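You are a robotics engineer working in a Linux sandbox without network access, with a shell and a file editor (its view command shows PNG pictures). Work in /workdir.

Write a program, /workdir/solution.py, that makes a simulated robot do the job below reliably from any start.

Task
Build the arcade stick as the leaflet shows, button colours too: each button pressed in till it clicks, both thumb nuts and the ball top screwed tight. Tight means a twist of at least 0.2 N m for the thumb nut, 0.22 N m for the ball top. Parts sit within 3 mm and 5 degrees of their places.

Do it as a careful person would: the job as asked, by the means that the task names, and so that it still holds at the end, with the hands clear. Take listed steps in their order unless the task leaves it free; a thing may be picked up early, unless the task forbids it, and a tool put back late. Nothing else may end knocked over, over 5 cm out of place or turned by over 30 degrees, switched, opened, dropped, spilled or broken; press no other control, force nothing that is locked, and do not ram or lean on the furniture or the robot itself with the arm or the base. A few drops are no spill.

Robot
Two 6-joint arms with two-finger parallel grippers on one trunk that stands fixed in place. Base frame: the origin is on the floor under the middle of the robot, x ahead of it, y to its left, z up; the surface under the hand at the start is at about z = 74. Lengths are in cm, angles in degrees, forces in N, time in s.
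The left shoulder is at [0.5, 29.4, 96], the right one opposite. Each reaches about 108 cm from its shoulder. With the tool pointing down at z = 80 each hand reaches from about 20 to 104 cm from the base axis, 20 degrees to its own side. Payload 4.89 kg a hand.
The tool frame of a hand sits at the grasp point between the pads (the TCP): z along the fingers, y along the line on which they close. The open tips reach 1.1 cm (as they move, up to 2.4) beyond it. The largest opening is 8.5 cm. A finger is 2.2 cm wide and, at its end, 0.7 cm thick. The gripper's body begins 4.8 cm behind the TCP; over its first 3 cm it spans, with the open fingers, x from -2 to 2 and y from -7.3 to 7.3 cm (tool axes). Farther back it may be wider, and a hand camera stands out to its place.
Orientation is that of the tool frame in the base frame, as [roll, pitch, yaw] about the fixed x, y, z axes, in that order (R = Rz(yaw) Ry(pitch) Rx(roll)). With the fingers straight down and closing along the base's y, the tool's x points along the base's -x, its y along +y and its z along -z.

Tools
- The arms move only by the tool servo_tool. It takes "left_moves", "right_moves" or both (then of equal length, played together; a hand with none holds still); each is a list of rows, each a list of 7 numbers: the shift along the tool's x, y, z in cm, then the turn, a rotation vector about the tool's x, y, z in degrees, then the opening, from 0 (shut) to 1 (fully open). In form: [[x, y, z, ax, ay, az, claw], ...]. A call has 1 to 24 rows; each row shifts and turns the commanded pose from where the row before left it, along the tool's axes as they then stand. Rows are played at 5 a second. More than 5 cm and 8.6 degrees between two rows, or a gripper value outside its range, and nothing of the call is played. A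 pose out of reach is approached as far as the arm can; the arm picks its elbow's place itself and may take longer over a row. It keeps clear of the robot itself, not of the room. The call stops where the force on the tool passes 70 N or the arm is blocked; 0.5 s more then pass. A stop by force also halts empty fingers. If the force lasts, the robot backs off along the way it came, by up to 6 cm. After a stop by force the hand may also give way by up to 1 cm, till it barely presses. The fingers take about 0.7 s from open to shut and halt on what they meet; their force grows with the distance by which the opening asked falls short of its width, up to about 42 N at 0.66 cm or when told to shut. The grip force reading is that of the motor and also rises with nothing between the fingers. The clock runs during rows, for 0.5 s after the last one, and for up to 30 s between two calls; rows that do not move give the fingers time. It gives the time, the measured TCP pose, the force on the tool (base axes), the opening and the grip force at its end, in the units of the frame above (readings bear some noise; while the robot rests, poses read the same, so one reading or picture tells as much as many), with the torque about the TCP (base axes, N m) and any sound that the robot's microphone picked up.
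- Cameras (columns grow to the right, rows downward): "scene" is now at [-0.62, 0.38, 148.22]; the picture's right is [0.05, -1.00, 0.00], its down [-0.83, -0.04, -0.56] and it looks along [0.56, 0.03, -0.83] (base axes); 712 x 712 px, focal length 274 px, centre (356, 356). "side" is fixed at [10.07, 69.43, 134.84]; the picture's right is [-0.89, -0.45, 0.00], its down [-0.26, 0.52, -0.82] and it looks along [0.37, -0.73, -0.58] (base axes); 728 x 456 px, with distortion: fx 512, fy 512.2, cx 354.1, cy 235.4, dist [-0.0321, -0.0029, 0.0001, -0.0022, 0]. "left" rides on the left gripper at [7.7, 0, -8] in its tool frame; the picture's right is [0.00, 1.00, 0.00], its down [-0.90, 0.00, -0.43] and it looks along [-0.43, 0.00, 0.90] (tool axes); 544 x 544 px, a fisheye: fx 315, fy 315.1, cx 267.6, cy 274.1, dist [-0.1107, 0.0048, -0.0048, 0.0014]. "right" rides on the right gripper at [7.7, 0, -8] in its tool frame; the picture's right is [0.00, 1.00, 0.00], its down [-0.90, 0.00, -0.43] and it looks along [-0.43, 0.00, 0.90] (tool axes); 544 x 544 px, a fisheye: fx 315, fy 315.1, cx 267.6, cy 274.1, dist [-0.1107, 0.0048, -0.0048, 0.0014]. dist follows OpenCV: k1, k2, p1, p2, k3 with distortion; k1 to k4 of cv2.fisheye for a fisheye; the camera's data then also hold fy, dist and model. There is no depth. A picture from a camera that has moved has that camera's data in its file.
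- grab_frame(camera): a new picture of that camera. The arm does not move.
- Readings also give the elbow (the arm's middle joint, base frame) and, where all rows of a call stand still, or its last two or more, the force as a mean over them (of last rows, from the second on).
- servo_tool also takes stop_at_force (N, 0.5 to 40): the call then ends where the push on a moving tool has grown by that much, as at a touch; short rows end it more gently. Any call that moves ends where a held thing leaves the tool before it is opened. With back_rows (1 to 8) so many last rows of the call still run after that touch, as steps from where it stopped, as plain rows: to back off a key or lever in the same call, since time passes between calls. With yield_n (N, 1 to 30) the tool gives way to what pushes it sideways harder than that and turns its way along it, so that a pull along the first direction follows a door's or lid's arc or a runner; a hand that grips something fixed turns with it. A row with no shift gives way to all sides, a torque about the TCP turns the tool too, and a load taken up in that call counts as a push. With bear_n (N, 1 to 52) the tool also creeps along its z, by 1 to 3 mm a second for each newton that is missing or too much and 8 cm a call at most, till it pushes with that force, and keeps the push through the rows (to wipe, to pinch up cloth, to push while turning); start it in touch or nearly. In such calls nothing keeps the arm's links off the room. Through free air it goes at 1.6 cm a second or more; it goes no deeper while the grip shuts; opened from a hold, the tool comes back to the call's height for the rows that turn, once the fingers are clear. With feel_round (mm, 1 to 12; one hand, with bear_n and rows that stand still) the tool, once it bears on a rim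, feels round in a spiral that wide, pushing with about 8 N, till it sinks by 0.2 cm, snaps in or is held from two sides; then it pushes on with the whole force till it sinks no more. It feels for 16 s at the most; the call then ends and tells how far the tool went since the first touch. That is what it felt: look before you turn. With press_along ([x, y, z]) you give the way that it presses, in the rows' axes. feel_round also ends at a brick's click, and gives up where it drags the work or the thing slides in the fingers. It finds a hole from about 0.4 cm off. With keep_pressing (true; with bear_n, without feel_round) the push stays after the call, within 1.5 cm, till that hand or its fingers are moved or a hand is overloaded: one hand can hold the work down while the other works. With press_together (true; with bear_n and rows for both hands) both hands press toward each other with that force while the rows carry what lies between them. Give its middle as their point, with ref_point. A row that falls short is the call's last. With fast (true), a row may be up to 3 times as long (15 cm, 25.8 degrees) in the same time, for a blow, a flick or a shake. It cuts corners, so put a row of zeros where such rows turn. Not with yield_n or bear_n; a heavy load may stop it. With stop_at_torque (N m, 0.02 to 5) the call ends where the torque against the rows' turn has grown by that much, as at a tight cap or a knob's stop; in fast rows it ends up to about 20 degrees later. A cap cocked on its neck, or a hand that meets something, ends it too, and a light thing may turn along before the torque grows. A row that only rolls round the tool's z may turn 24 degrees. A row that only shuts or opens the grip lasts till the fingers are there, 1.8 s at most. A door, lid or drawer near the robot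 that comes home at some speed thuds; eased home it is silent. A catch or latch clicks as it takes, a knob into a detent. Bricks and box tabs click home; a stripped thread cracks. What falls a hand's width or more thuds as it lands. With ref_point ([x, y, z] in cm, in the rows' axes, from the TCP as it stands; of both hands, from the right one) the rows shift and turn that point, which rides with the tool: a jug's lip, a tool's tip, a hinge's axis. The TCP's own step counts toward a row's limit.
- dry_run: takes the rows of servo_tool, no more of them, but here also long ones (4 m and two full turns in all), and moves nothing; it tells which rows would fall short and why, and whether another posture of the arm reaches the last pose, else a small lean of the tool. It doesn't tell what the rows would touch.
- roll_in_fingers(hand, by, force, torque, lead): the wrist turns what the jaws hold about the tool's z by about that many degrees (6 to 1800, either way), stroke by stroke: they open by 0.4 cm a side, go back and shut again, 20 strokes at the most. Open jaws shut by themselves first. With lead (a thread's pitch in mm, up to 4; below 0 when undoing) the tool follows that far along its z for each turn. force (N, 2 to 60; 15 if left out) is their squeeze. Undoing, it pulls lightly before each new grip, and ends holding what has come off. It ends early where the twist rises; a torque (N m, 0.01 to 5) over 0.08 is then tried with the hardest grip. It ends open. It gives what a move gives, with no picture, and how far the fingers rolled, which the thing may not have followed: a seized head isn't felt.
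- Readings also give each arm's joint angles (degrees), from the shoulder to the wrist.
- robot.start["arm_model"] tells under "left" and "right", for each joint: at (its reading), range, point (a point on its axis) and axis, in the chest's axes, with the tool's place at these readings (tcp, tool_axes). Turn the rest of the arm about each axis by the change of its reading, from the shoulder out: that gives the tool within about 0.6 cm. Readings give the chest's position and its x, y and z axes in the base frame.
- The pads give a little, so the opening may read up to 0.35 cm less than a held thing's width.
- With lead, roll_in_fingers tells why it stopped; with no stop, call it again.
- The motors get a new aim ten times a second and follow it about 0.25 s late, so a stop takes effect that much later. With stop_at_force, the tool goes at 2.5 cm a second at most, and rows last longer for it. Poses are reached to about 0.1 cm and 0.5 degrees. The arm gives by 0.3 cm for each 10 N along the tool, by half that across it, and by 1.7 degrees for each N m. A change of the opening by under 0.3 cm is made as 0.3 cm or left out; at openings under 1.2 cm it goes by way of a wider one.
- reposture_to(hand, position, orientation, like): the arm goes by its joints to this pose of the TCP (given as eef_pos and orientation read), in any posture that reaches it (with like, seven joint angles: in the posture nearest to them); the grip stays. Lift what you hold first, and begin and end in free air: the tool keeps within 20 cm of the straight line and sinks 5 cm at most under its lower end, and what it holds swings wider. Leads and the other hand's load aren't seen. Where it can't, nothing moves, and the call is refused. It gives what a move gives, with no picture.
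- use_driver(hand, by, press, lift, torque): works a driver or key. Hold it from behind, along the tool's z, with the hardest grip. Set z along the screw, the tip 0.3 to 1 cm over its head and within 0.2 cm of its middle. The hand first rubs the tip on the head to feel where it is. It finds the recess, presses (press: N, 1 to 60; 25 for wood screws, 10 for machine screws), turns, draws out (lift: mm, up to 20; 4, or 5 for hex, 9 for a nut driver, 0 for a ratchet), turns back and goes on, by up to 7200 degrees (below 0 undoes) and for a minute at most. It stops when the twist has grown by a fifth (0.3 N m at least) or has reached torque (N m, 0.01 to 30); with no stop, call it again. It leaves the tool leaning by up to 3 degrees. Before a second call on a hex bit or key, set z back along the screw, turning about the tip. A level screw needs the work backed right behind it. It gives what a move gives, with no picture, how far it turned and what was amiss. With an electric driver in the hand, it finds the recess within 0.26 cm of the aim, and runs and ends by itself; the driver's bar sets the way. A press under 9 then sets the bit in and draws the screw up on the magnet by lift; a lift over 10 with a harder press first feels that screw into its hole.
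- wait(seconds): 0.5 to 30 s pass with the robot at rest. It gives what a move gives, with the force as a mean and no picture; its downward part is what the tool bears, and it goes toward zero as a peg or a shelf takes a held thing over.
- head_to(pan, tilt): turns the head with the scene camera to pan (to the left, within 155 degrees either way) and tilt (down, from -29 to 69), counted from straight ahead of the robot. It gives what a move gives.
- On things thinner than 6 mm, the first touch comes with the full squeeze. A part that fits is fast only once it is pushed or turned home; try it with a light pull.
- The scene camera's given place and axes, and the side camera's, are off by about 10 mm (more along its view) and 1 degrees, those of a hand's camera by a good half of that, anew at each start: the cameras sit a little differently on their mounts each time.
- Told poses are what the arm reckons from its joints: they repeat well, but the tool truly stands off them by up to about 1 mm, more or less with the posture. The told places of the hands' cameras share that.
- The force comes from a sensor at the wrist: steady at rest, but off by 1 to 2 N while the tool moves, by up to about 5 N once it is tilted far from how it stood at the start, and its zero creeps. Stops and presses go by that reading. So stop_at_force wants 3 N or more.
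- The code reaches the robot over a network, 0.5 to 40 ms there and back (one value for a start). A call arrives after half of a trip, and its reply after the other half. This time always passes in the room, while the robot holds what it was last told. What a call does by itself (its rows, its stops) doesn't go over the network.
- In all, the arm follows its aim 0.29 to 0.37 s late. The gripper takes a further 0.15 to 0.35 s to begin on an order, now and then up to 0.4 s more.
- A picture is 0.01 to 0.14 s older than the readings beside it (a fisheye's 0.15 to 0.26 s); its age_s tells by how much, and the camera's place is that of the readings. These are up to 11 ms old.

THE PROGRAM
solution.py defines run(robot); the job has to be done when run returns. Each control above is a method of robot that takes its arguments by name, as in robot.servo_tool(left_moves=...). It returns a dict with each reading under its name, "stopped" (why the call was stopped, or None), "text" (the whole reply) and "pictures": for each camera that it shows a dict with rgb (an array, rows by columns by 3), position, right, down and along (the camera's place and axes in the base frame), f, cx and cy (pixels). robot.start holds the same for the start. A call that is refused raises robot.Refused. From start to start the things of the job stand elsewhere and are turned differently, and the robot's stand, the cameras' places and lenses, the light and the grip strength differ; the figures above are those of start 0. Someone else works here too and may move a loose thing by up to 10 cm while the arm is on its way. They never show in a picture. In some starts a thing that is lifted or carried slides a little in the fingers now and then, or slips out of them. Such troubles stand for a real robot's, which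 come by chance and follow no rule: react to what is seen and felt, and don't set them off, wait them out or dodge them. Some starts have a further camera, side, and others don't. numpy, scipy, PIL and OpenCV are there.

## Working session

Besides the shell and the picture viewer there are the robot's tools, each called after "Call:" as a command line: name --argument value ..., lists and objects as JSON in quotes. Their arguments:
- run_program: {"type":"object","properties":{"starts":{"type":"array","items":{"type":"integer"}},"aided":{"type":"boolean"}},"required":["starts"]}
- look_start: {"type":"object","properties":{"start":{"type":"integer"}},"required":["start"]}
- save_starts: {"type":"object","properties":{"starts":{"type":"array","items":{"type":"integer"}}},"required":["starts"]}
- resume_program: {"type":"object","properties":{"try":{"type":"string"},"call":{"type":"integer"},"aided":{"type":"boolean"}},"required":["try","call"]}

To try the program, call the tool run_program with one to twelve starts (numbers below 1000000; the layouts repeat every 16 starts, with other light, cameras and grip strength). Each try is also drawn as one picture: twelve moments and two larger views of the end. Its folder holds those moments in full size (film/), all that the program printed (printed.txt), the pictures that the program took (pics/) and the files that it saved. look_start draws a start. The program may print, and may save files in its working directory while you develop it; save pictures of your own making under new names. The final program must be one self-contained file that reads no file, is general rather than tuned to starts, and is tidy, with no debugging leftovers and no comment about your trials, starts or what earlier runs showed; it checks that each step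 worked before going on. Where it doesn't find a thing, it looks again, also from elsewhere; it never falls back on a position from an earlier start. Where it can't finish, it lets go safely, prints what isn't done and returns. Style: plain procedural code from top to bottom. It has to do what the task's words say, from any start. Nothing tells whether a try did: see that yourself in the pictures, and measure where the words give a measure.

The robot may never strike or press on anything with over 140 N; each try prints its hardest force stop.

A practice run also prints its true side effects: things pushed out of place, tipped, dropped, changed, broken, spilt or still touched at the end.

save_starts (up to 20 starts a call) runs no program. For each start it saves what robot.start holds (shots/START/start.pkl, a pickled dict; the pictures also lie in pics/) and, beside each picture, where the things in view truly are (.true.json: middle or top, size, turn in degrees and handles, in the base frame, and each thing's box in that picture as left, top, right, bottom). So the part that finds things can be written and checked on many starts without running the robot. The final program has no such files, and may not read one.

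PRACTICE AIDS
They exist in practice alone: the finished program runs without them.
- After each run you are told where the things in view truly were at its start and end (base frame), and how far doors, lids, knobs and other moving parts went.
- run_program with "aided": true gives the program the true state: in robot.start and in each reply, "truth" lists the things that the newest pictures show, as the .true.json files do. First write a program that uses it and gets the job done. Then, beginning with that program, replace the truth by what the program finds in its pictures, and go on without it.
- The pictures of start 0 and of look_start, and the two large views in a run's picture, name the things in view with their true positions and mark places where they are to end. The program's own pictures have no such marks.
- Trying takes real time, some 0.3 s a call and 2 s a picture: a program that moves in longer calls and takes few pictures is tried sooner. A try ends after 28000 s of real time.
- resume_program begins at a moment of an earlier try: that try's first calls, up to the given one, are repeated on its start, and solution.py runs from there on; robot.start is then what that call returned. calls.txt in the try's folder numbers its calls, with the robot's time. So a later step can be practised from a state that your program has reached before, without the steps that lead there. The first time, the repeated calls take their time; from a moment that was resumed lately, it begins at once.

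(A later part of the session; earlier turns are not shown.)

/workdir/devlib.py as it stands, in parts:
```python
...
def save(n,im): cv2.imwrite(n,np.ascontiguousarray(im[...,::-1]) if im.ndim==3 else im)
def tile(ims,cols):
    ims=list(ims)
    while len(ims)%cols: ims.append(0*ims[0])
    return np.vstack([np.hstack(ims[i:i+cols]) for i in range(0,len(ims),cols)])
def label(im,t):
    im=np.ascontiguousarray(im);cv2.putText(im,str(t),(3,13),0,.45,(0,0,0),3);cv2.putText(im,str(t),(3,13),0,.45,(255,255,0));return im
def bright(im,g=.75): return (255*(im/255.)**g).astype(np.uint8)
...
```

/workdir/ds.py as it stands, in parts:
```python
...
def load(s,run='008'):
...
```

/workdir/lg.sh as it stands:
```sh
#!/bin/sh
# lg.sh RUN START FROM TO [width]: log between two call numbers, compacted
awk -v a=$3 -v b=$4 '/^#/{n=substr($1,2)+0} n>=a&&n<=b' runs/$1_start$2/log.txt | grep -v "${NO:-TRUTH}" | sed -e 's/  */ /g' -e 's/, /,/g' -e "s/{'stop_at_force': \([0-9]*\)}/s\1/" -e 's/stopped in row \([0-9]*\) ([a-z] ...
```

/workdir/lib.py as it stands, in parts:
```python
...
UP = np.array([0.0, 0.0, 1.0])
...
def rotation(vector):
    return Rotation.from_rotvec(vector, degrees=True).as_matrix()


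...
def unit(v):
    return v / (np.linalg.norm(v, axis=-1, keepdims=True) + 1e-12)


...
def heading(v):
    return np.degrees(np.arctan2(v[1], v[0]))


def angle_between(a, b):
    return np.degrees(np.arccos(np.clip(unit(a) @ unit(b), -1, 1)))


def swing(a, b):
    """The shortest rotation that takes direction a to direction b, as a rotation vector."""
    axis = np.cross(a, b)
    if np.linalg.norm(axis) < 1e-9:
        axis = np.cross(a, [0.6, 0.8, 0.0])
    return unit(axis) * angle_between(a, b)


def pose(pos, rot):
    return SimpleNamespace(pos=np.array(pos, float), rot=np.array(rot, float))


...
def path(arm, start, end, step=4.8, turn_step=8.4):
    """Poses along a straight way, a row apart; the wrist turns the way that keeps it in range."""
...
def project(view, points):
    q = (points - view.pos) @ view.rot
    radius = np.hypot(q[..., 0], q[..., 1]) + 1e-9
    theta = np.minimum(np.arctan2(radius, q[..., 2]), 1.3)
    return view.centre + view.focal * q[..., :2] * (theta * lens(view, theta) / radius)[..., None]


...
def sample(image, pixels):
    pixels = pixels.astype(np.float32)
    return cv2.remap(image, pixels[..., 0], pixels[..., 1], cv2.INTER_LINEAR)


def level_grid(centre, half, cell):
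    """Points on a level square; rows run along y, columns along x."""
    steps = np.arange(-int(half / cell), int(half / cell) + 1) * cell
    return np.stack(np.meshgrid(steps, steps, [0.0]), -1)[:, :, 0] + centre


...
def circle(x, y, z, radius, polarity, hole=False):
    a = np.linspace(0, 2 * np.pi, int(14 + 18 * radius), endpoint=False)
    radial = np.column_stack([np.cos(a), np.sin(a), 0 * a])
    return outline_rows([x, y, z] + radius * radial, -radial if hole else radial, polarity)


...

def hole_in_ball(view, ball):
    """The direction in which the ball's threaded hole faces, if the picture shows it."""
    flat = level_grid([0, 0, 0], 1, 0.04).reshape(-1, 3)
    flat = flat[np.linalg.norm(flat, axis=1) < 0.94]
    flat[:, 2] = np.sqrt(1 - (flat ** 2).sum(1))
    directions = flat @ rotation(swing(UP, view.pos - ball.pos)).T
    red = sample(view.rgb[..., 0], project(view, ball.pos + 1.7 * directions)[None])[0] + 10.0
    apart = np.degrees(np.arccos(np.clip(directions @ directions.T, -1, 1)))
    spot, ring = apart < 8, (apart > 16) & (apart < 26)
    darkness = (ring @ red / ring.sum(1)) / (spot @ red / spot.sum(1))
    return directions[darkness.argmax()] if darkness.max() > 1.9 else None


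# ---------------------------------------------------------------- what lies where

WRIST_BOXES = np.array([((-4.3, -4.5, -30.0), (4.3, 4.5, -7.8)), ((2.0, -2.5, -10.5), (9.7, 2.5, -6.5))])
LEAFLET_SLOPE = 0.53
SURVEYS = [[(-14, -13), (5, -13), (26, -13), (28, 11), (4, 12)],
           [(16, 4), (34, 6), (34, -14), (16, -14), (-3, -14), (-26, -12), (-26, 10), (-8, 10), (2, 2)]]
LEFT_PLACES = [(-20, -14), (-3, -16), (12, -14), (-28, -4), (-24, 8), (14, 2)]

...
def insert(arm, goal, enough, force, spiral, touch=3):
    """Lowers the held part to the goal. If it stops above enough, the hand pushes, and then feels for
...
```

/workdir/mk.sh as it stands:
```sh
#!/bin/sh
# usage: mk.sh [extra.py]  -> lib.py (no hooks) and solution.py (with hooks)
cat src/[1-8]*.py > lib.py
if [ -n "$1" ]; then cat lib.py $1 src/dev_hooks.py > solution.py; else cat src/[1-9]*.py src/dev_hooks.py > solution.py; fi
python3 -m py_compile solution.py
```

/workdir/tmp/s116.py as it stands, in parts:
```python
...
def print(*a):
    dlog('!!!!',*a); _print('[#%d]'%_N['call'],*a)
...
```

```bash
cd /workdir; cat > tmp/h3.py <<'E'
import sys,re; sys.path.insert(0,'/workdir')
from lib import *
from devlib import *
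data=pickle.load(open('tmp/balls.pk','rb'))
def old(v,ball):
    flat = level_grid([0, 0, 0], 1, 0.04).reshape(-1, 3)
    flat = flat[np.linalg.norm(flat, axis=1) < 0.94]
    flat[:, 2] = np.sqrt(1 - (flat ** 2).sum(1))
    directions = flat @ rotation(swing(UP, v.pos - ball.pos)).T
    red = sample(v.rgb[..., 0], project(v, ball.pos + 1.7 * directions)[None])[0] + 10.0
    apart = np.degrees(np.arccos(np.clip(directions @ directions.T, -1, 1)))
    spot, ring = apart < 8, (apart > 16) & (apart < 26)
    darkness = (ring @ red / ring.sum(1)) / (spot @ red / spot.sum(1))
    return darkness.max()
def new(view,ball,R=0.33,lim=0.9):
    flat = level_grid([0, 0, 0], 1, 0.04).reshape(-1, 3)
    flat = flat[np.linalg.norm(flat, axis=1) < lim]
    flat[:, 2] = np.sqrt(1 - (flat ** 2).sum(1))
    directions = flat @ rotation(swing(UP, view.pos - ball.pos)).T
    across = unit(np.cross(directions, view.rot[:, 0]))
    turns = np.radians(np.arange(0, 360, 30))[:, None, None]
    around = np.cos(turns) * across + np.sin(turns) * np.cross(directions, across)
    image = cv2.GaussianBlur(view.rgb[..., 0].astype(np.float32), (0, 0), 0.7)
    spot, ring = (sample(image, project(view, ball.pos + 1.72 * unit(directions + r * around))) + 10 for r in (0.08, R))
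    darkness = np.sort(ring, 0)[1] / spot.mean(0)
    return darkness.max(), directions[darkness.argmax()]
res=[]
for n,i,v,cur,tilt in data:
    b=pose(cur,np.eye(3)); s,d=new(v,b)
    res.append((s,0,n,i,v,cur,tilt,d))
res.sort(key=lambda r:-r[0])
print(np.round([r[0] for r in res],2).tolist())
ims=[]
a=int(sys.argv[1]) if len(sys.argv)>1 else 0
for s,o,n,i,v,cur,tilt,d in res[a:a+100]:
    im=bright(v.rgb).copy(); p=project(v,cur+1.72*d)
    im=cv2.resize(im[10:90,10:90],None,fx=1.6,fy=1.6,interpolation=cv2.INTER_CUBIC)
    cv2.circle(im,tuple(((p-10+.5)*1.6).astype(int)),16,(0,255,0),1)
    ims.append(label(im[::-1,::-1],'%.2f t%s e%.0f'%(s,tilt,angle_between(d,UP))))
save('tmp/a.png',tile(ims,10))
E
./py tmp/h3.py
```

```text
[5.519999980926514, 4.440000057220459, 3.950000047683716, 3.7699999809265137, 3.430000066757202, 2.950000047683716, 2.9100000858306885, 2.8499999046325684, 2.799999952316284, 2.690000057220459, 2.609999895095825, 2.509999990463257, 2.4700000286102295, 2.0399999618530273, 1.8700000047683716, 1.440000057220459, 1.3600000143051147, 1.2400000095367432, 1.1699999570846558, 1.159999966621399, 1.1399999856948853, 1.1399999856948853, 1.1299999952316284, 1.1200000047683716, 1.1200000047683716, 1.1200000047683716, 1.090000033378601, 1.0800000429153442, 1.0700000524520874, 1.0700000524520874, 1.0700000524520874, 1.0700000524520874, 1.0700000524520874, 1.059999942779541, 1.059999942779541, 1.0499999523162842, 1.0499999523162842, 1.0499999523162842, 1.0499999523162842, 1.0399999618530273, 1.0399999618530273, 1.0399999618530273, 1.0399999618530273, 1.0399999618530273, 1.0399999618530273, 1.0299999713897705, 1.0299999713897705, 1.0299999713897705, 1.0299999713897705, 1.0299999713897705, 1.0299999713897705, 1.0299999713897705, 1.0299999713897705, 1.0299999713897705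, 1.0299999713897705, 1.0299999713897705, 1.0299999713897705, 1.0299999713897705, 1.0299999713897705, 1.0299999713897705, 1.0299999713897705, 1.0299999713897705, 1.0299999713897705, 1.0299999713897705, 1.0299999713897705, 1.0199999809265137, 1.0199999809265137, 1.0199999809265137, 1.0199999809265137, 1.0199999809265137, 1.0199999809265137, 1.0199999809265137, 1.0199999809265137, 1.0199999809265137, 1.0199999809265137, 1.0199999809265137, 1.0199999809265137, 1.0199999809265137, 1.0099999904632568, 1.0099999904632568, 1.0099999904632568, 1.0099999904632568, 1.0099999904632568, 1.0099999904632568, 1.0099999904632568, 1.0099999904632568, 1.0099999904632568, 1.0099999904632568, 1.0099999904632568, 1.0099999904632568, 1.0099999904632568, 1.0099999904632568, 1.0, 1.0, 1.0, 1.0, 1.0, 1.0, 1.0, 1.0, 1.0, 1.0, 1.0, 1.0, 1.0, 1.0, 1.0, 1.0, 1.0, 1.0, 1.0, 1.0, 1.0, 1.0, 1.0, 1.0, 1.0, 1.0, 0.9900000095367432, 0.9900000095367432, 0.9900000095367432, 0.9900000095367432, 0.9900000095367432, 0.9900000095367432, 0.9900000095367432, 0.9900000095367432, 0.9900000095367432, 0.9900000095367432, 0.9900000095367432, 0.9900000095367432, 0.9900000095367432, 0.9900000095367432, 0.9900000095367432, 0.9900000095367432, 0.9900000095367432, 0.9900000095367432, 0.9900000095367432, 0.9900000095367432, 0.9900000095367432, 0.9900000095367432, 0.9900000095367432, 0.9900000095367432, 0.9900000095367432, 0.9900000095367432, 0.9900000095367432, 0.9900000095367432, 0.9900000095367432, 0.9900000095367432, 0.9900000095367432, 0.9900000095367432, 0.9900000095367432, 0.9900000095367432, 0.9900000095367432, 0.9900000095367432, 0.9900000095367432, 0.9900000095367432, 0.9900000095367432, 0.9900000095367432, 0.9900000095367432, 0.9900000095367432, 0.9900000095367432, 0.9900000095367432, 0.9900000095367432, 0.9900000095367432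, 0.9900000095367432, 0.9900000095367432, 0.9900000095367432, 0.9900000095367432, 0.9900000095367432, 0.9900000095367432, 0.9900000095367432, 0.9900000095367432, 0.9900000095367432, 0.9900000095367432, 0.9900000095367432, 0.9900000095367432, 0.9900000095367432, 0.9900000095367432, 0.9900000095367432, 0.9900000095367432, 0.9900000095367432, 0.9900000095367432, 0.9900000095367432, 0.9900000095367432, 0.9900000095367432, 0.9900000095367432, 0.9900000095367432, 0.9900000095367432, 0.9900000095367432, 0.9900000095367432, 0.9900000095367432, 0.9900000095367432, 0.9900000095367432, 0.9900000095367432, 0.9900000095367432, 0.9900000095367432, 0.9900000095367432, 0.9900000095367432, 0.9900000095367432, 0.9800000190734863, 0.9800000190734863, 0.9800000190734863, 0.9800000190734863, 0.9800000190734863, 0.9800000190734863, 0.9800000190734863, 0.9800000190734863, 0.9800000190734863, 0.9800000190734863, 0.9800000190734863, 0.9800000190734863, 0.9800000190734863, 0.9800000190734863, 0.9800000190734863, 0.9800000190734863, 0.9800000190734863, 0.9800000190734863, 0.9800000190734863, 0.9800000190734863, 0.9800000190734863, 0.9800000190734863, 0.9800000190734863, 0.9800000190734863, 0.9800000190734863, 0.9800000190734863, 0.9800000190734863, 0.9800000190734863, 0.9800000190734863, 0.9800000190734863, 0.9800000190734863, 0.9800000190734863, 0.9800000190734863, 0.9800000190734863, 0.9800000190734863, 0.9800000190734863, 0.9800000190734863, 0.9800000190734863, 0.9800000190734863, 0.9800000190734863, 0.9800000190734863, 0.9800000190734863, 0.9800000190734863, 0.9800000190734863, 0.9800000190734863, 0.9800000190734863, 0.9800000190734863, 0.9800000190734863, 0.9800000190734863, 0.9800000190734863, 0.9800000190734863, 0.9800000190734863, 0.9800000190734863, 0.9800000190734863, 0.9800000190734863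, 0.9800000190734863, 0.9800000190734863, 0.9800000190734863, 0.9800000190734863, 0.9800000190734863, 0.9800000190734863, 0.9800000190734863, 0.9800000190734863, 0.9800000190734863, 0.9800000190734863, 0.9800000190734863, 0.9800000190734863, 0.9800000190734863, 0.9800000190734863, 0.9800000190734863, 0.9800000190734863, 0.9800000190734863, 0.9800000190734863, 0.9800000190734863, 0.9800000190734863, 0.9800000190734863, 0.9800000190734863, 0.9800000190734863, 0.9800000190734863, 0.9800000190734863, 0.9800000190734863, 0.9800000190734863, 0.9800000190734863, 0.9800000190734863, 0.9800000190734863, 0.9800000190734863, 0.9800000190734863, 0.9800000190734863, 0.9800000190734863, 0.9800000190734863, 0.9800000190734863, 0.9800000190734863, 0.9800000190734863, 0.9800000190734863, 0.9800000190734863, 0.9800000190734863, 0.9800000190734863, 0.9800000190734863, 0.9800000190734863, 0.9800000190734863, 0.9800000190734863, 0.9800000190734863, 0.9800000190734863, 0.9800000190734863, 0.9800000190734863, 0.9800000190734863, 0.9800000190734863, 0.9800000190734863, 0.9800000190734863, 0.9800000190734863, 0.9800000190734863, 0.9800000190734863, 0.9800000190734863, 0.9800000190734863, 0.9800000190734863, 0.9800000190734863, 0.9800000190734863, 0.9800000190734863, 0.9800000190734863, 0.9800000190734863, 0.9800000190734863, 0.9800000190734863, 0.9700000286102295, 0.9700000286102295, 0.9700000286102295, 0.9700000286102295, 0.9700000286102295, 0.9700000286102295, 0.9700000286102295, 0.9700000286102295, 0.9700000286102295, 0.9700000286102295, 0.9700000286102295, 0.9700000286102295, 0.9700000286102295, 0.9700000286102295, 0.9700000286102295, 0.9700000286102295, 0.9700000286102295, 0.9700000286102295, 0.9700000286102295, 0.9700000286102295, 0.9700000286102295, 0.9700000286102295, 0.9700000286102295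, 0.9700000286102295, 0.9700000286102295, 0.9700000286102295, 0.9700000286102295, 0.9700000286102295, 0.9700000286102295, 0.9700000286102295, 0.9700000286102295, 0.9700000286102295, 0.9700000286102295, 0.9700000286102295, 0.9700000286102295, 0.9700000286102295, 0.9700000286102295, 0.9700000286102295, 0.9700000286102295, 0.9700000286102295, 0.9700000286102295, 0.9700000286102295, 0.9700000286102295, 0.9700000286102295, 0.9700000286102295, 0.9700000286102295, 0.9700000286102295, 0.9700000286102295, 0.9700000286102295, 0.9700000286102295, 0.9700000286102295, 0.9700000286102295, 0.9700000286102295, 0.9700000286102295, 0.9700000286102295, 0.9700000286102295, 0.9700000286102295, 0.9700000286102295, 0.9700000286102295, 0.9700000286102295, 0.9700000286102295, 0.9700000286102295, 0.9700000286102295, 0.9700000286102295, 0.9700000286102295, 0.9700000286102295, 0.9700000286102295, 0.9700000286102295, 0.9599999785423279, 0.9599999785423279, 0.9599999785423279, 0.9599999785423279, 0.9599999785423279, 0.9599999785423279, 0.9599999785423279, 0.9599999785423279, 0.9599999785423279, 0.9599999785423279, 0.9599999785423279, 0.9599999785423279, 0.9599999785423279, 0.9599999785423279, 0.9599999785423279, 0.9599999785423279, 0.9599999785423279, 0.9599999785423279, 0.9599999785423279, 0.9599999785423279, 0.9599999785423279, 0.9599999785423279, 0.9599999785423279, 0.9599999785423279, 0.9599999785423279, 0.9599999785423279, 0.9599999785423279, 0.9599999785423279, 0.949999988079071, 0.949999988079071, 0.949999988079071, 0.949999988079071, 0.949999988079071, 0.949999988079071, 0.949999988079071, 0.949999988079071, 0.949999988079071, 0.949999988079071, 0.949999988079071, 0.949999988079071, 0.9399999976158142, 0.9399999976158142, 0.9399999976158142, 0.9399999976158142, 0.9399999976158142, 0.9399999976158142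, 0.9399999976158142, 0.9399999976158142, 0.9399999976158142, 0.9399999976158142, 0.9399999976158142, 0.9300000071525574, 0.9300000071525574]
```

View /workdir/tmp/a.png

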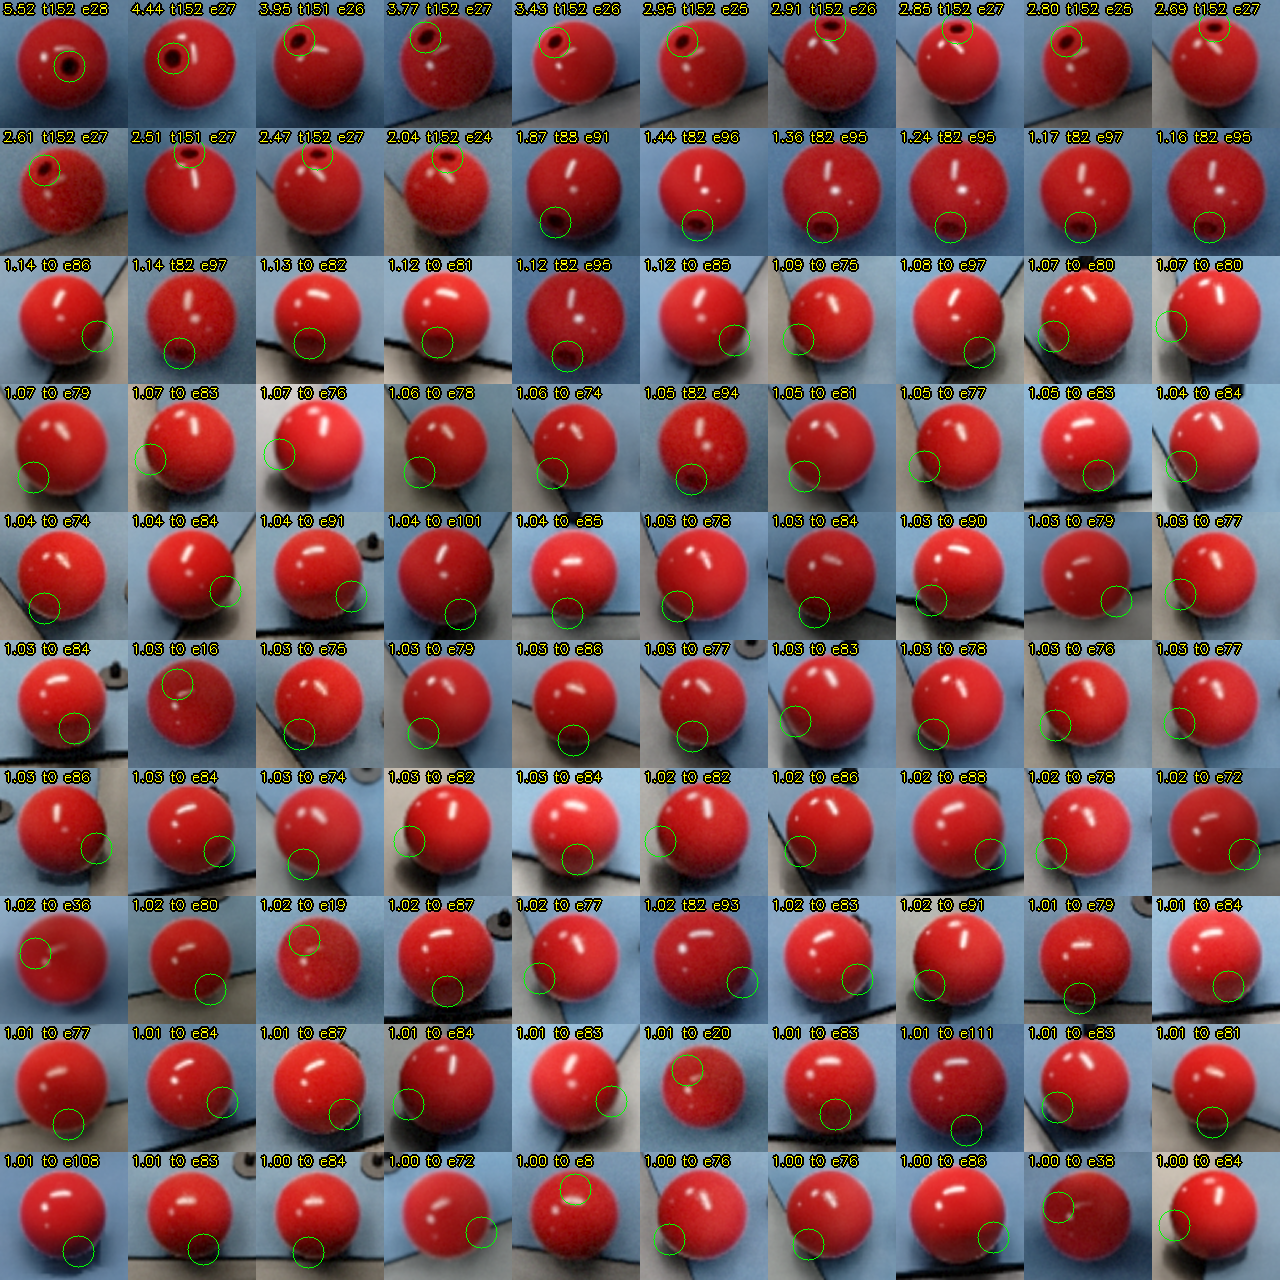

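```bash
cd /workdir; cat > tmp/h3.py <<'E'
import sys,re; sys.path.insert(0,'/workdir')
from lib import *
from devlib import *
data=pickle.load(open('tmp/balls.pk','rb'))
def new(view,ball,R=0.33,lim=0.9,vis=0.4,mode=0,k=0):
    flat = level_grid([0, 0, 0], 1, 0.04).reshape(-1, 3)
    flat = flat[np.linalg.norm(flat, axis=1) < lim]
    flat[:, 2] = np.sqrt(1 - (flat ** 2).sum(1))
    eye=unit(view.pos - ball.pos)
    directions = flat @ rotation(swing(UP, eye)).T
    across = unit(np.cross(directions, view.rot[:, 0]))
    turns = np.radians(np.arange(0, 360, 30))[:, None, None]
    around = np.cos(turns) * across + np.sin(turns) * np.cross(directions, across)
    im=view.rgb.astype(np.float32)
    image = cv2.GaussianBlur(im[..., 0]-mode*im[...,1], (0, 0), 0.7)
    spot, ring = (np.maximum(sample(image, project(view, ball.pos + 1.72 * unit(directions + r * around))),0) + 10 for r in (0.08, R))
    ring[unit(directions + R * around)@eye<vis]=999
    darkness = np.sort(ring, 0)[k] / spot.mean(0)
    return darkness.max(), directions[darkness.argmax()]
pos=lambda n,i,v,cur,tilt: tilt>100 or (tilt>60 and unit(v.pos-cur)[1]>0.6)
for kw in [dict(lim=l,vis=vis,mode=m,R=R,k=k) for l in (0.85,0.9) for vis in (0.4,0.5,0.6) for m in (0,) for R in (0.3,0.38) for k in (0,1)]:
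    S=np.array([new(x[2],pose(x[3],np.eye(3)),**kw)[0] for x in data],float); P=np.array([pos(*x) for x in data])
    print(kw,np.sort(S[P])[:9].round(2),np.sort(S[~P])[-4:].round(2))
E
./py tmp/h3.py
```

```text
{'lim': 0.85, 'vis': 0.4, 'mode': 0, 'R': 0.3, 'k': 0} [1.07 1.08 1.17 1.19 1.21 1.23 1.34 1.66 1.83] [1.26 1.28 1.33 1.39]
{'lim': 0.85, 'vis': 0.4, 'mode': 0, 'R': 0.3, 'k': 1} [1.14 1.2  1.28 1.32 1.33 1.38 1.5  1.67 1.9 ] [1.35 1.37 1.39 1.45]
{'lim': 0.85, 'vis': 0.4, 'mode': 0, 'R': 0.38, 'k': 0} [1.12 1.25 1.29 1.34 1.35 1.38 1.49 1.74 1.89] [1.4  1.41 1.43 1.45]
{'lim': 0.85, 'vis': 0.4, 'mode': 0, 'R': 0.38, 'k': 1} [1.2  1.28 1.42 1.46 1.5  1.55 1.67 1.97 2.1 ] [1.5  1.51 1.52 1.52]
{'lim': 0.85, 'vis': 0.5, 'mode': 0, 'R': 0.3, 'k': 0} [1.26 1.35 1.44 1.45 1.49 1.56 1.61 1.9  1.94] [1.39 1.39 1.39 1.43]
{'lim': 0.85, 'vis': 0.5, 'mode': 0, 'R': 0.3, 'k': 1} [1.37 1.39 1.54 1.56 1.58 1.67 1.73 2.1  2.14] [1.47 1.48 1.5  1.53]
{'lim': 0.85, 'vis': 0.5, 'mode': 0, 'R': 0.38, 'k': 0} [1.28 1.36 1.56 1.59 1.6  1.68 1.83 2.1  2.14] [1.51 1.52 1.58 1.65]
{'lim': 0.85, 'vis': 0.5, 'mode': 0, 'R': 0.38, 'k': 1} [1.43 1.48 1.68 1.68 1.78 1.82 1.87 2.17 2.28] [1.68 1.7  1.72 1.82]
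{'lim': 0.85, 'vis': 0.6, 'mode': 0, 'R': 0.3, 'k': 0} [1.44 1.46 1.63 1.63 1.71 1.72 1.93 2.14 2.19] [1.5  1.5  1.57 1.61]
{'lim': 0.85, 'vis': 0.6, 'mode': 0, 'R': 0.3, 'k': 1} [1.57 1.58 1.72 1.81 1.85 1.91 2.03 2.15 2.39] [1.7  1.71 1.72 1.76]
{'lim': 0.85, 'vis': 0.6, 'mode': 0, 'R': 0.38, 'k': 0} [1.5  1.53 1.71 1.74 1.78 1.88 2.14 2.17 2.31] [1.71 1.72 1.74 1.77]
{'lim': 0.85, 'vis': 0.6, 'mode': 0, 'R': 0.38, 'k': 1} [1.7  1.89 1.96 1.97 1.99 2.15 2.17 2.25 2.52] [1.95 1.96 1.97 2.04]
{'lim': 0.9, 'vis': 0.4, 'mode': 0, 'R': 0.3, 'k': 0} [1.08 1.17 1.19 1.19 1.21 1.23 1.34 1.66 1.83] [1.35 1.36 1.37 1.4 ]
{'lim': 0.9, 'vis': 0.4, 'mode': 0, 'R': 0.3, 'k': 1} [1.19 1.23 1.28 1.32 1.33 1.38 1.5  1.67 1.9 ] [1.45 1.48 1.49 1.49]
{'lim': 0.9, 'vis': 0.4, 'mode': 0, 'R': 0.38, 'k': 0} [1.12 1.25 1.29 1.34 1.35 1.38 1.49 1.74 1.89] [1.48 1.48 1.48 1.5 ]
{'lim': 0.9, 'vis': 0.4, 'mode': 0, 'R': 0.38, 'k': 1} [1.2  1.28 1.42 1.46 1.5  1.55 1.67 1.97 2.1 ] [1.57 1.6  1.61 1.61]
{'lim': 0.9, 'vis': 0.5, 'mode': 0, 'R': 0.3, 'k': 0} [1.26 1.35 1.44 1.45 1.49 1.56 1.61 1.9  1.94] [1.49 1.49 1.51 1.51]
{'lim': 0.9, 'vis': 0.5, 'mode': 0, 'R': 0.3, 'k': 1} [1.38 1.39 1.54 1.56 1.58 1.67 1.73 2.1  2.14] [1.61 1.61 1.62 1.66]
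{'lim': 0.9, 'vis': 0.5, 'mode': 0, 'R': 0.38, 'k': 0} [1.28 1.36 1.56 1.59 1.6  1.68 1.83 2.1  2.14] [1.61 1.61 1.65 1.69]
{'lim': 0.9, 'vis': 0.5, 'mode': 0, 'R': 0.38, 'k': 1} [1.46 1.48 1.68 1.68 1.78 1.82 1.87 2.17 2.28] [1.76 1.77 1.81 1.82]
{'lim': 0.9, 'vis': 0.6, 'mode': 0, 'R': 0.3, 'k': 0} [1.44 1.46 1.63 1.63 1.71 1.72 1.93 2.14 2.19] [1.62 1.62 1.64 1.66]
{'lim': 0.9, 'vis': 0.6, 'mode': 0, 'R': 0.3, 'k': 1} [1.57 1.58 1.72 1.81 1.85 1.91 2.03 2.15 2.39] [1.75 1.76 1.82 1.83]
{'lim': 0.9, 'vis': 0.6, 'mode': 0, 'R': 0.38, 'k': 0} [1.5  1.53 1.71 1.74 1.78 1.88 2.14 2.17 2.31] [1.8  1.81 1.83 1.85]
{'lim': 0.9, 'vis': 0.6, 'mode': 0, 'R': 0.38, 'k': 1} [1.7  1.89 1.96 1.97 1.99 2.15 2.17 2.25 2.52] [1.99 2.01 2.04 2.12]
```

```bash
cd /workdir; cat > tmp/h3.py <<'E'
import sys,re; sys.path.insert(0,'/workdir')
from lib import *
from devlib import *
data=pickle.load(open('tmp/balls.pk','rb'))
C={}
def new(view,ball,lim=0.9,deg=3,mode=0,sp=8,log=1,full=False):
    flat = level_grid([0, 0, 0], 1, 0.04).reshape(-1, 3)
    flat = flat[np.linalg.norm(flat, axis=1) < lim]
    flat[:, 2] = np.sqrt(1 - (flat ** 2).sum(1))
    directions = flat @ rotation(swing(UP, view.pos - ball.pos)).T
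    rgb = sample(view.rgb, project(view, ball.pos + 1.72 * directions)[None])[0].astype(float)
    red=np.maximum(rgb[:,0]-mode*rgb[:,1],0)+10
    if log: red=np.log(red)
    terms=np.column_stack([flat[:,0]**i*flat[:,1]**j for i in range(deg+1) for j in range(deg+1-i)])
    w=np.ones(len(red))
    for _ in range(5):
        sh=terms@np.linalg.lstsq(terms*w[:,None],red*w,rcond=None)[0]
        res=red-sh if log else np.log(red/np.maximum(sh,10))
        w=1/np.sqrt(1+(res/0.05)**2)
    if (lim,sp) not in C:
        s=(flat@flat.T>np.cos(np.radians(sp))).astype(np.float32); C[lim,sp]=s/s.sum(1)[:,None]
    dark=-C[lim,sp]@res.astype(np.float32)
    return dark.max(), directions[dark.argmax()]
pos=lambda n,i,v,cur,tilt: tilt>100 or (tilt>60 and unit(v.pos-cur)[1]>0.6)
if __name__=='__main__':
  for kw in [dict(lim=l,deg=deg,log=log) for l in (0.85,0.9,0.94) for deg in (2,3,4) for log in (1,0)]:
    S=np.array([new(x[2],pose(x[3],np.eye(3)),**kw)[0] for x in data],float); P=np.array([pos(*x) for x in data])
    print(kw,np.sort(S[P])[:9].round(2),np.sort(S[~P])[-6:].round(2))
E
./py tmp/h3.py
```

```text
{'lim': 0.85, 'deg': 2, 'log': 1} [0.38 0.43 0.52 0.53 0.58 0.58 0.66 0.81 0.84] [0.38 0.39 0.39 0.4  0.4  0.4 ]
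{'lim': 0.85, 'deg': 2, 'log': 0} [0.38 0.42 0.51 0.52 0.57 0.57 0.64 0.83 0.84] [0.33 0.33 0.34 0.35 0.35 0.38]
{'lim': 0.85, 'deg': 3, 'log': 1} [0.32 0.37 0.45 0.47 0.47 0.54 0.56 0.77 0.77] [0.26 0.27 0.27 0.29 0.4  0.42]
{'lim': 0.85, 'deg': 3, 'log': 0} [0.31 0.34 0.41 0.46 0.46 0.54 0.54 0.74 0.8 ] [0.29 0.31 0.32 0.37 0.4  0.49]
{'lim': 0.85, 'deg': 4, 'log': 1} [0.31 0.36 0.41 0.43 0.46 0.49 0.53 0.7  0.78] [0.23 0.23 0.26 0.28 0.28 0.3 ]
{'lim': 0.85, 'deg': 4, 'log': 0} [0.31 0.35 0.42 0.45 0.47 0.49 0.55 0.72 0.79] [0.28 0.3  0.3  0.31 0.31 0.32]
{'lim': 0.9, 'deg': 2, 'log': 1} [0.37 0.42 0.5  0.52 0.55 0.57 0.63 0.81 0.81] [0.37 0.38 0.39 0.39 0.41 0.43]
{'lim': 0.9, 'deg': 2, 'log': 0} [0.38 0.41 0.51 0.52 0.57 0.57 0.63 0.82 0.83] [0.34 0.35 0.35 0.36 0.37 0.4 ]
{'lim': 0.9, 'deg': 3, 'log': 1} [0.33 0.38 0.46 0.48 0.48 0.55 0.56 0.77 0.77] [0.3  0.3  0.3  0.32 0.44 0.46]
{'lim': 0.9, 'deg': 3, 'log': 0} [0.34 0.38 0.44 0.48 0.49 0.56 0.56 0.77 0.8 ] [0.34 0.34 0.34 0.45 0.47 0.55]
{'lim': 0.9, 'deg': 4, 'log': 1} [0.33 0.38 0.45 0.48 0.49 0.53 0.55 0.76 0.78] [0.24 0.26 0.26 0.28 0.29 0.31]
{'lim': 0.9, 'deg': 4, 'log': 0} [0.34 0.4  0.46 0.5  0.51 0.56 0.57 0.78 0.79] [0.32 0.32 0.33 0.33 0.36 0.36]
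{'lim': 0.94, 'deg': 2, 'log': 1} [0.36 0.41 0.49 0.5  0.53 0.56 0.61 0.79 0.81] [0.37 0.37 0.38 0.4  0.44 0.47]
{'lim': 0.94, 'deg': 2, 'log': 0} [0.39 0.41 0.51 0.52 0.56 0.57 0.63 0.82 0.82] [0.37 0.37 0.37 0.38 0.41 0.43]
{'lim': 0.94, 'deg': 3, 'log': 1} [0.35 0.38 0.47 0.49 0.5  0.55 0.56 0.77 0.78] [0.32 0.32 0.33 0.35 0.46 0.47]
{'lim': 0.94, 'deg': 3, 'log': 0} [0.35 0.4  0.47 0.5  0.52 0.57 0.58 0.79 0.8 ] [0.38 0.39 0.39 0.49 0.51 0.63]
{'lim': 0.94, 'deg': 4, 'log': 1} [0.35 0.39 0.46 0.5  0.51 0.56 0.56 0.78 0.78] [0.27 0.28 0.28 0.29 0.32 0.45]
{'lim': 0.94, 'deg': 4, 'log': 0} [0.35 0.41 0.48 0.52 0.54 0.58 0.59 0.79 0.82] [0.39 0.39 0.41 0.42 0.42 0.63]
```

```bash
cd /workdir; cat > tmp/h4.py <<'E'
import sys,re; sys.path.insert(0,'/workdir')
from lib import *
from devlib import *
data=pickle.load(open('tmp/balls.pk','rb'))
C={}
def new(view,ball,lim=0.9,deg=4,sp=8,ring=1.0,cand=1.0):
    flat = level_grid([0, 0, 0], 1, 0.04).reshape(-1, 3)
    flat = flat[np.linalg.norm(flat, axis=1) < lim]
    flat[:, 2] = np.sqrt(1 - (flat ** 2).sum(1))
    directions = flat @ rotation(swing(UP, view.pos - ball.pos)).T
    red = np.log(sample(view.rgb[...,0], project(view, ball.pos + 1.72 * directions)[None])[0]+10.)
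    terms=np.column_stack([flat[:,0]**i*flat[:,1]**j for i in range(deg+1) for j in range(deg+1-i)])
    w=np.ones(len(red))
    for _ in range(5):
        res=red-terms@np.linalg.lstsq(terms*w[:,None],red*w,rcond=None)[0]
        w=1/np.sqrt(1+(res/0.05)**2)
    if (lim,sp) not in C:
        ap=np.degrees(np.arccos(np.clip(flat@flat.T,-1,1)))
        s=(ap<sp).astype(np.float32); r=((ap>16)&(ap<26)).astype(np.float32); C[lim,sp]=s/s.sum(1)[:,None],r/r.sum(1)[:,None]
    s,r=C[lim,sp]; res=res.astype(np.float32)
    dark=-s@res-ring*(r@np.abs(res).clip(0,0.3))
    dark[np.hypot(flat[:,0],flat[:,1])>cand]=-1
    return dark.max(), directions[dark.argmax()]
pos=lambda n,i,v,cur,tilt: tilt>100 or (tilt>60 and unit(v.pos-cur)[1]>0.6)
if __name__=='__main__':
  for kw in [dict(lim=l,deg=deg,ring=ring,cand=c) for l,c in ((0.9,1),(0.94,0.87)) for deg in (3,4,5) for ring in (0,1,2)]:
    S=np.array([new(x[2],pose(x[3],np.eye(3)),**kw)[0] for x in data],float); P=np.array([pos(*x) for x in data])
    print(kw,np.sort(S[P])[:9].round(2),np.sort(S[~P])[-6:].round(2))
E
./py tmp/h4.py
```

```text
{'lim': 0.9, 'deg': 3, 'ring': 0, 'cand': 1} [0.33 0.38 0.46 0.48 0.48 0.55 0.56 0.77 0.77] [0.3  0.3  0.3  0.32 0.44 0.46]
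{'lim': 0.9, 'deg': 3, 'ring': 1, 'cand': 1} [0.3  0.34 0.43 0.44 0.46 0.51 0.53 0.74 0.74] [0.22 0.24 0.25 0.25 0.35 0.37]
{'lim': 0.9, 'deg': 3, 'ring': 2, 'cand': 1} [0.26 0.3  0.4  0.4  0.44 0.46 0.49 0.7  0.71] [0.19 0.2  0.2  0.21 0.26 0.28]
{'lim': 0.9, 'deg': 4, 'ring': 0, 'cand': 1} [0.33 0.38 0.45 0.48 0.49 0.53 0.55 0.76 0.78] [0.24 0.26 0.26 0.28 0.29 0.31]
{'lim': 0.9, 'deg': 4, 'ring': 1, 'cand': 1} [0.29 0.35 0.41 0.45 0.47 0.5  0.52 0.73 0.75] [0.17 0.18 0.18 0.22 0.22 0.24]
{'lim': 0.9, 'deg': 4, 'ring': 2, 'cand': 1} [0.26 0.31 0.38 0.41 0.45 0.47 0.48 0.7  0.71] [0.12 0.14 0.14 0.15 0.16 0.17]
{'lim': 0.9, 'deg': 5, 'ring': 0, 'cand': 1} [0.3  0.36 0.41 0.44 0.46 0.5  0.53 0.71 0.76] [0.26 0.28 0.29 0.3  0.31 0.32]
{'lim': 0.9, 'deg': 5, 'ring': 1, 'cand': 1} [0.27 0.32 0.37 0.4  0.43 0.47 0.5  0.68 0.73] [0.2  0.21 0.22 0.23 0.25 0.26]
{'lim': 0.9, 'deg': 5, 'ring': 2, 'cand': 1} [0.23 0.29 0.34 0.36 0.41 0.44 0.46 0.65 0.69] [0.15 0.15 0.15 0.17 0.2  0.2 ]
{'lim': 0.94, 'deg': 3, 'ring': 0, 'cand': 0.87} [0.35 0.38 0.47 0.49 0.5  0.55 0.56 0.77 0.78] [0.31 0.32 0.32 0.35 0.46 0.47]
{'lim': 0.94, 'deg': 3, 'ring': 1, 'cand': 0.87} [0.31 0.33 0.43 0.46 0.46 0.49 0.52 0.74 0.76] [0.23 0.24 0.25 0.27 0.36 0.38]
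{'lim': 0.94, 'deg': 3, 'ring': 2, 'cand': 0.87} [0.27 0.28 0.4  0.42 0.43 0.44 0.48 0.7  0.73] [0.17 0.19 0.2  0.2  0.27 0.28]
{'lim': 0.94, 'deg': 4, 'ring': 0, 'cand': 0.87} [0.35 0.39 0.46 0.5  0.51 0.56 0.56 0.78 0.78] [0.24 0.25 0.27 0.28 0.29 0.32]
{'lim': 0.94, 'deg': 4, 'ring': 1, 'cand': 0.87} [0.31 0.34 0.43 0.48 0.48 0.51 0.53 0.74 0.75] [0.18 0.18 0.19 0.19 0.22 0.24]
{'lim': 0.94, 'deg': 4, 'ring': 2, 'cand': 0.87} [0.27 0.29 0.39 0.44 0.45 0.46 0.5  0.71 0.72] [0.12 0.12 0.13 0.13 0.15 0.17]
{'lim': 0.94, 'deg': 5, 'ring': 0, 'cand': 0.87} [0.31 0.37 0.42 0.45 0.47 0.52 0.53 0.74 0.8 ] [0.18 0.19 0.19 0.21 0.24 0.27]
{'lim': 0.94, 'deg': 5, 'ring': 1, 'cand': 0.87} [0.27 0.32 0.38 0.41 0.44 0.49 0.49 0.71 0.77] [0.14 0.14 0.15 0.16 0.18 0.21]
{'lim': 0.94, 'deg': 5, 'ring': 2, 'cand': 0.87} [0.23 0.28 0.35 0.38 0.41 0.45 0.46 0.68 0.75] [0.1  0.1  0.1  0.11 0.12 0.15]
```

```bash
cd /workdir; cp -r src src_bak20; python3 - <<'E'
import re
p='src/45_round.py'; s=open(p).read()
i=s.index('def hole_in_ball')
s=s[:i]+'''def hole_in_ball(view, ball):
    """The direction in which the ball's threaded hole faces, if the picture shows it: a spot darker
    than the ball's smooth shading, which holds all round it."""
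    flat = level_grid([0, 0, 0], 1, 0.04).reshape(-1, 3)
    flat = flat[np.linalg.norm(flat, axis=1) < 0.9]
    flat[:, 2] = np.sqrt(1 - (flat ** 2).sum(1))
    directions = flat @ rotation(swing(UP, view.pos - ball.pos)).T
    red = np.log(sample(view.rgb[..., 0], project(view, ball.pos + 1.72 * directions)[None])[0] + 10.0)
    shading = np.column_stack([flat[:, 0] ** i * flat[:, 1] ** j for i in range(5) for j in range(5 - i)])
    weight = np.ones(len(red))
    for _ in range(5):
        dark = shading @ np.linalg.lstsq(shading * weight[:, None], red * weight, rcond=None)[0] - red
        weight = 1 / np.hypot(1, dark / 0.05)
    apart = np.degrees(np.arccos(np.clip(flat @ flat.T, -1, 1)))
    spot, ring = apart < 8, (apart > 16) & (apart < 26)
    score = spot @ dark / spot.sum(1) - 2 * ring @ np.minimum(np.abs(dark), 0.3) / ring.sum(1)
    return directions[score.argmax()] if score.max() > 0.21 else None


'''
open(p,'w').write(s)
E
./mk.sh; cat > tmp/h5.py <<'E'
import sys,re; sys.path.insert(0,'/workdir')
from lib import *
from devlib import *
data=pickle.load(open('tmp/balls.pk','rb'))
for n,i,v,cur,tilt in data:
    h=hole_in_ball(v,pose(cur,np.eye(3)))
    if h is not None: print(n,i,tilt,round(180-angle_between(h,UP)),round(heading(h)))
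E
./py tmp/h5.py; NO=XX ./lg.sh 028 136 655 800 220 | grep -v " dry \| pic \|look_closely"
```

```text
015_66 75 152 153 58
015_66 76 152 153 52
015_66 106 152 153 52
015_66 107 152 153 58
015_66 110 82 83 92
016_82 112 152 153 49
016_82 113 152 152 52
016_82 116 82 84 92
018_109 126 152 152 -150
018_109 127 152 151 -149
018_109 128 151 151 87
018_109 129 151 153 89
018_109 132 88 92 87
028_130 146 152 154 53
028_130 147 152 153 54
028_130 150 82 85 90
028_130 157 82 85 90
028_130 164 82 85 92
028_130 171 82 85 92
028_146 124 152 153 47
028_146 125 152 152 52
028_146 128 82 89 85
028_146 135 82 87 87
 = work_spot <stand_up (array([29.95103601,18.13840367,74.56910616]),np.float64(89.44500797225909))
#662 1229 R move<travel<carry [29.88,18.04,82.28] y97 g 1.29 39.1 
 TRUTH shaft sleeve [29.9,18.1,80.4] y8 t90
#663 1231 R move<travel<carry [29.92,18.04,78.53] y89 Tz -0.02 g 1.29 38.6 
 TRUTH shaft sleeve [29.9,18.1,76.7] y0 t90
#664 1234 R feel_down<put_down<stand_up s3 [29.85,18.02,77.06] y89 g 1.29 38.6 TOUCH10
 TRUTH shaft sleeve [29.8,18.1,75.2] y0 t90
#665 1235 R set_gap<release<put_down [29.85,18.02,77.06] y89 g 2.62 0.2 
 TRUTH shaft sleeve [29.8,18.1,75.2] y-1 t90
#666 1236 R move<release<put_down [29.85,18.07,86.57] y89 Tz -0.02 g 2.62 0.0 
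 = recognise <find_round want black near [29.5 17.1]: black sleeve [29.8,18.08,75.18] rv[-68.9,69.8,68.6] sup 0.85 n131 tilt 90 1.6s
 = choose_grip <stand_up [29.8,18.08,77.1] rv[126.4,-128.1,-0.0] gap 2.7 room 1.07 cost 1.2
#675 1246 R move<travel<grasp [29.85,18.1,85.61] y-90 g 2.73 0.2 
#676 1251 R feel_down<grasp<stand_up s5 [29.82,18.13,77.05] y-90 g 2.73 0.0 
#677 1252 R set_gap<grasp<stand_up [29.83,18.14,77.12] y-90 g 1.29 39.3 
 = work_spot <stand_up (array([29.95103601,18.13840367,74.56910616]),np.float64(89.44500797225909))
#690 1258 R move<travel<carry [29.77,18.09,82.32] y97 Tz -0.02 g 1.29 39.0 
 TRUTH shaft sleeve [29.8,18.2,80.4] y-172 t90
#691 1260 R move<travel<carry [29.79,18.11,78.64] y89 g 1.29 39.3 
 TRUTH shaft sleeve [29.8,18.2,76.7] y179 t90
#692 1262 R feel_down<put_down<stand_up s3 [29.78,18.11,77.14] y89 g 1.29 38.9 TOUCH10
 TRUTH shaft sleeve [29.8,18.2,75.2] y179 t90
#693 1263 R set_gap<release<put_down [29.78,18.11,77.14] y89 g 2.69 0.0 
 TRUTH shaft sleeve [29.8,18.2,75.2] y180 t90
#694 1265 R move<release<put_down [29.79,18.13,86.55] y89 g 2.69 0.0 
 = recognise <find_round want black near [29.6 17.8]: black sleeve [29.75,18.17,75.15] rv[-67.6,68.4,69.6] sup 0.88 n137 tilt 88 1.8s
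 = choose_grip <stand_up [29.75,18.17,77.1] rv[126.6,-128.0,-0.0] gap 2.7 room 1.11 cost 1.1
#703 1275 R move<travel<grasp [29.73,18.23,85.53] y-90 g 2.73 0.0 
#704 1279 R feel_down<grasp<stand_up s5 [29.76,18.2,77.0] y-90 g 2.73 0.0 
#705 1281 R set_gap<grasp<stand_up [29.77,18.21,77.01] y-90 g 1.29 38.8 
 = work_spot <stand_up (array([29.95103601,18.13840367,74.56910616]),np.float64(89.44500797225909))
#718 1287 R move<travel<carry [29.92,18.12,82.3] y97 g 1.29 39.1 
 TRUTH shaft sleeve [29.9,18.2,80.5] y7 t90
#719 1289 R move<travel<carry [29.96,18.07,78.46] y89 g 1.29 38.4 
 TRUTH shaft sleeve [30.0,18.1,76.6] y-1 t90
#720 1291 R feel_down<put_down<stand_up s3 [29.95,18.12,77.04] y89 g 1.29 38.4 TOUCH9
 TRUTH shaft sleeve [30.0,18.1,75.2] y-1 t90
#721 1292 R set_gap<release<put_down [29.95,18.12,77.04] y89 Tz 0.02 g 2.76 0.0 
#722 1294 R move<release<put_down [29.95,18.06,86.54] y89 g 2.76 0.1 
 = recognise <find_round want black near [29.8 17.8]: black sleeve [29.93,18.13,75.16] rv[-67.4,68.5,69.5] sup 0.87 n136 tilt 88 1.6s
 = choose_grip <stand_up [29.93,18.13,77.1] rv[126.3,-128.3,-0.0] gap 2.7 room 0.97 cost 1.1
#731 1304 R move<travel<grasp [29.9,18.11,85.53] y-90 g 2.69 0.0 
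#732 1308 R feel_down<grasp<stand_up s5 [29.92,18.12,77.04] y-90 g 2.69 0.1 
#733 1310 R set_gap<grasp<stand_up [29.92,18.12,77.05] y-90 g 1.29 39.0 
 TRUTH shaft sleeve [29.9,18.1,75.2] y-1 t90
 = work_spot <stand_up (array([29.95103601,18.13840367,74.56910616]),np.float64(89.44500797225909))
#746 1316 R move<travel<carry [29.98,18.09,82.3] y97 Tz -0.02 g 1.29 39.1 
 TRUTH shaft sleeve [30.0,18.1,80.5] y-172 t90
#747 1317 R move<travel<carry [29.96,18.1,78.54] y89 g 1.29 38.8 
 TRUTH shaft sleeve [30.0,18.1,76.7] y180 t90
#748 1320 R feel_down<put_down<stand_up s3 [29.99,18.09,77.0] y89 g 1.29 38.9 TOUCH10
 TRUTH shaft sleeve [30.0,18.1,75.2] y180 t90
#749 1321 R set_gap<release<put_down [29.99,18.09,77.0] y89 g 2.76 0.1 
#750 1322 R move<release<put_down [29.97,18.09,86.57] y89 Tz -0.03 g 2.76 0.1 
!!!! shaft sleeve: the sleeve would not stand up
#750 STEP mount_sleeve []
 = fit_flat <see_panel top panel [45.87,10.01,79.66] rv[0.0,0.0,-90.5] sup 0.94 n256 d[-0.0,0.02,-0.0]
 = fit_edges <see_on_panel [45.39,17.58,81.51] rv[0.0,-0.0,0.0] sup 0.63 n57 d[0.0,0.01,-0.01]
 = recognise <find_round want black near [29.7 18.3]: black sleeve [29.97,18.11,75.15] rv[-67.4,67.9,70.0] sup 0.89 n139 tilt 88 1.6s
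 = choose_grip <stand_up [29.97,18.11,77.1] rv[126.9,-127.7,-0.0] gap 2.7 room 0.95 cost 1.1
#764 1339 R move<travel<grasp [29.95,18.06,85.59] y-90 g 2.73 0.1 
#765 1343 R feel_down<grasp<stand_up s5 [29.95,18.07,77.09] y-90 g 2.73 0.0 
#766 1344 R set_gap<grasp<stand_up [29.96,18.08,77.11] y-90 g 1.29 38.6 
 TRUTH shaft sleeve [29.9,18.1,75.2] y180 t90
 = work_spot <stand_up (array([29.86993665,10.14820393,74.56162557]),np.float64(89.49906346002933))
#781 1350 R move<travel<carry [29.88,10.55,82.35] y97 Tz -0.02 g 1.29 38.9 
 TRUTH shaft sleeve [29.9,10.6,80.4] y8 t90
#782 1352 R move<travel<carry [29.87,10.24,78.59] y89 g 1.29 39.1 
 TRUTH shaft sleeve [29.9,10.2,76.7] y0 t90
#783 1354 R feel_down<put_down<stand_up s3 [29.88,10.22,77.13] y89 g 1.29 39.0 TOUCH9
 TRUTH shaft sleeve [29.9,10.2,75.2] y0 t90
#784 1356 R set_gap<release<put_down [29.88,10.22,77.13] y89 g 2.69 0.1 
 TRUTH shaft sleeve [29.9,10.2,75.2] y-1 t90
#785 1357 R move<release<put_down [29.84,10.2,86.61] y89 Tz -0.03 g 2.62 0.1 
 = recognise <find_round want black near [29.5 9.2]: black sleeve [29.85,10.23,75.09] rv[-68.3,69.0,69.1] sup 0.88 n136 tilt 89 1.5s
 = choose_grip <stand_up [29.86,11.22,77.34] rv[111.0,109.9,-29.8] gap 2.7 room 0.71 cost 0.4
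#792 1371 R move<travel<grasp [29.91,11.19,85.6] [-176.1,28.6,97.7] Tz -0.03 g 2.76 0.0 
#793 1372 R move<travel<grasp [29.93,11.21,85.51] [179.9,30.0,89.6] g 2.76 0.0 
#794 1376 R feel_down<grasp<stand_up s5 [29.94,11.18,77.29] [180.0,30.0,89.6] Tz -0.02 g 2.76 0.1 
#795 1377 R set_gap<grasp<stand_up [29.94,11.18,77.29] [180.0,30.0,89.6] Tz -0.05 g 1.29 38.8 
 TRUTH shaft sleeve [30.0,10.2,75.2] y-2 t90
```

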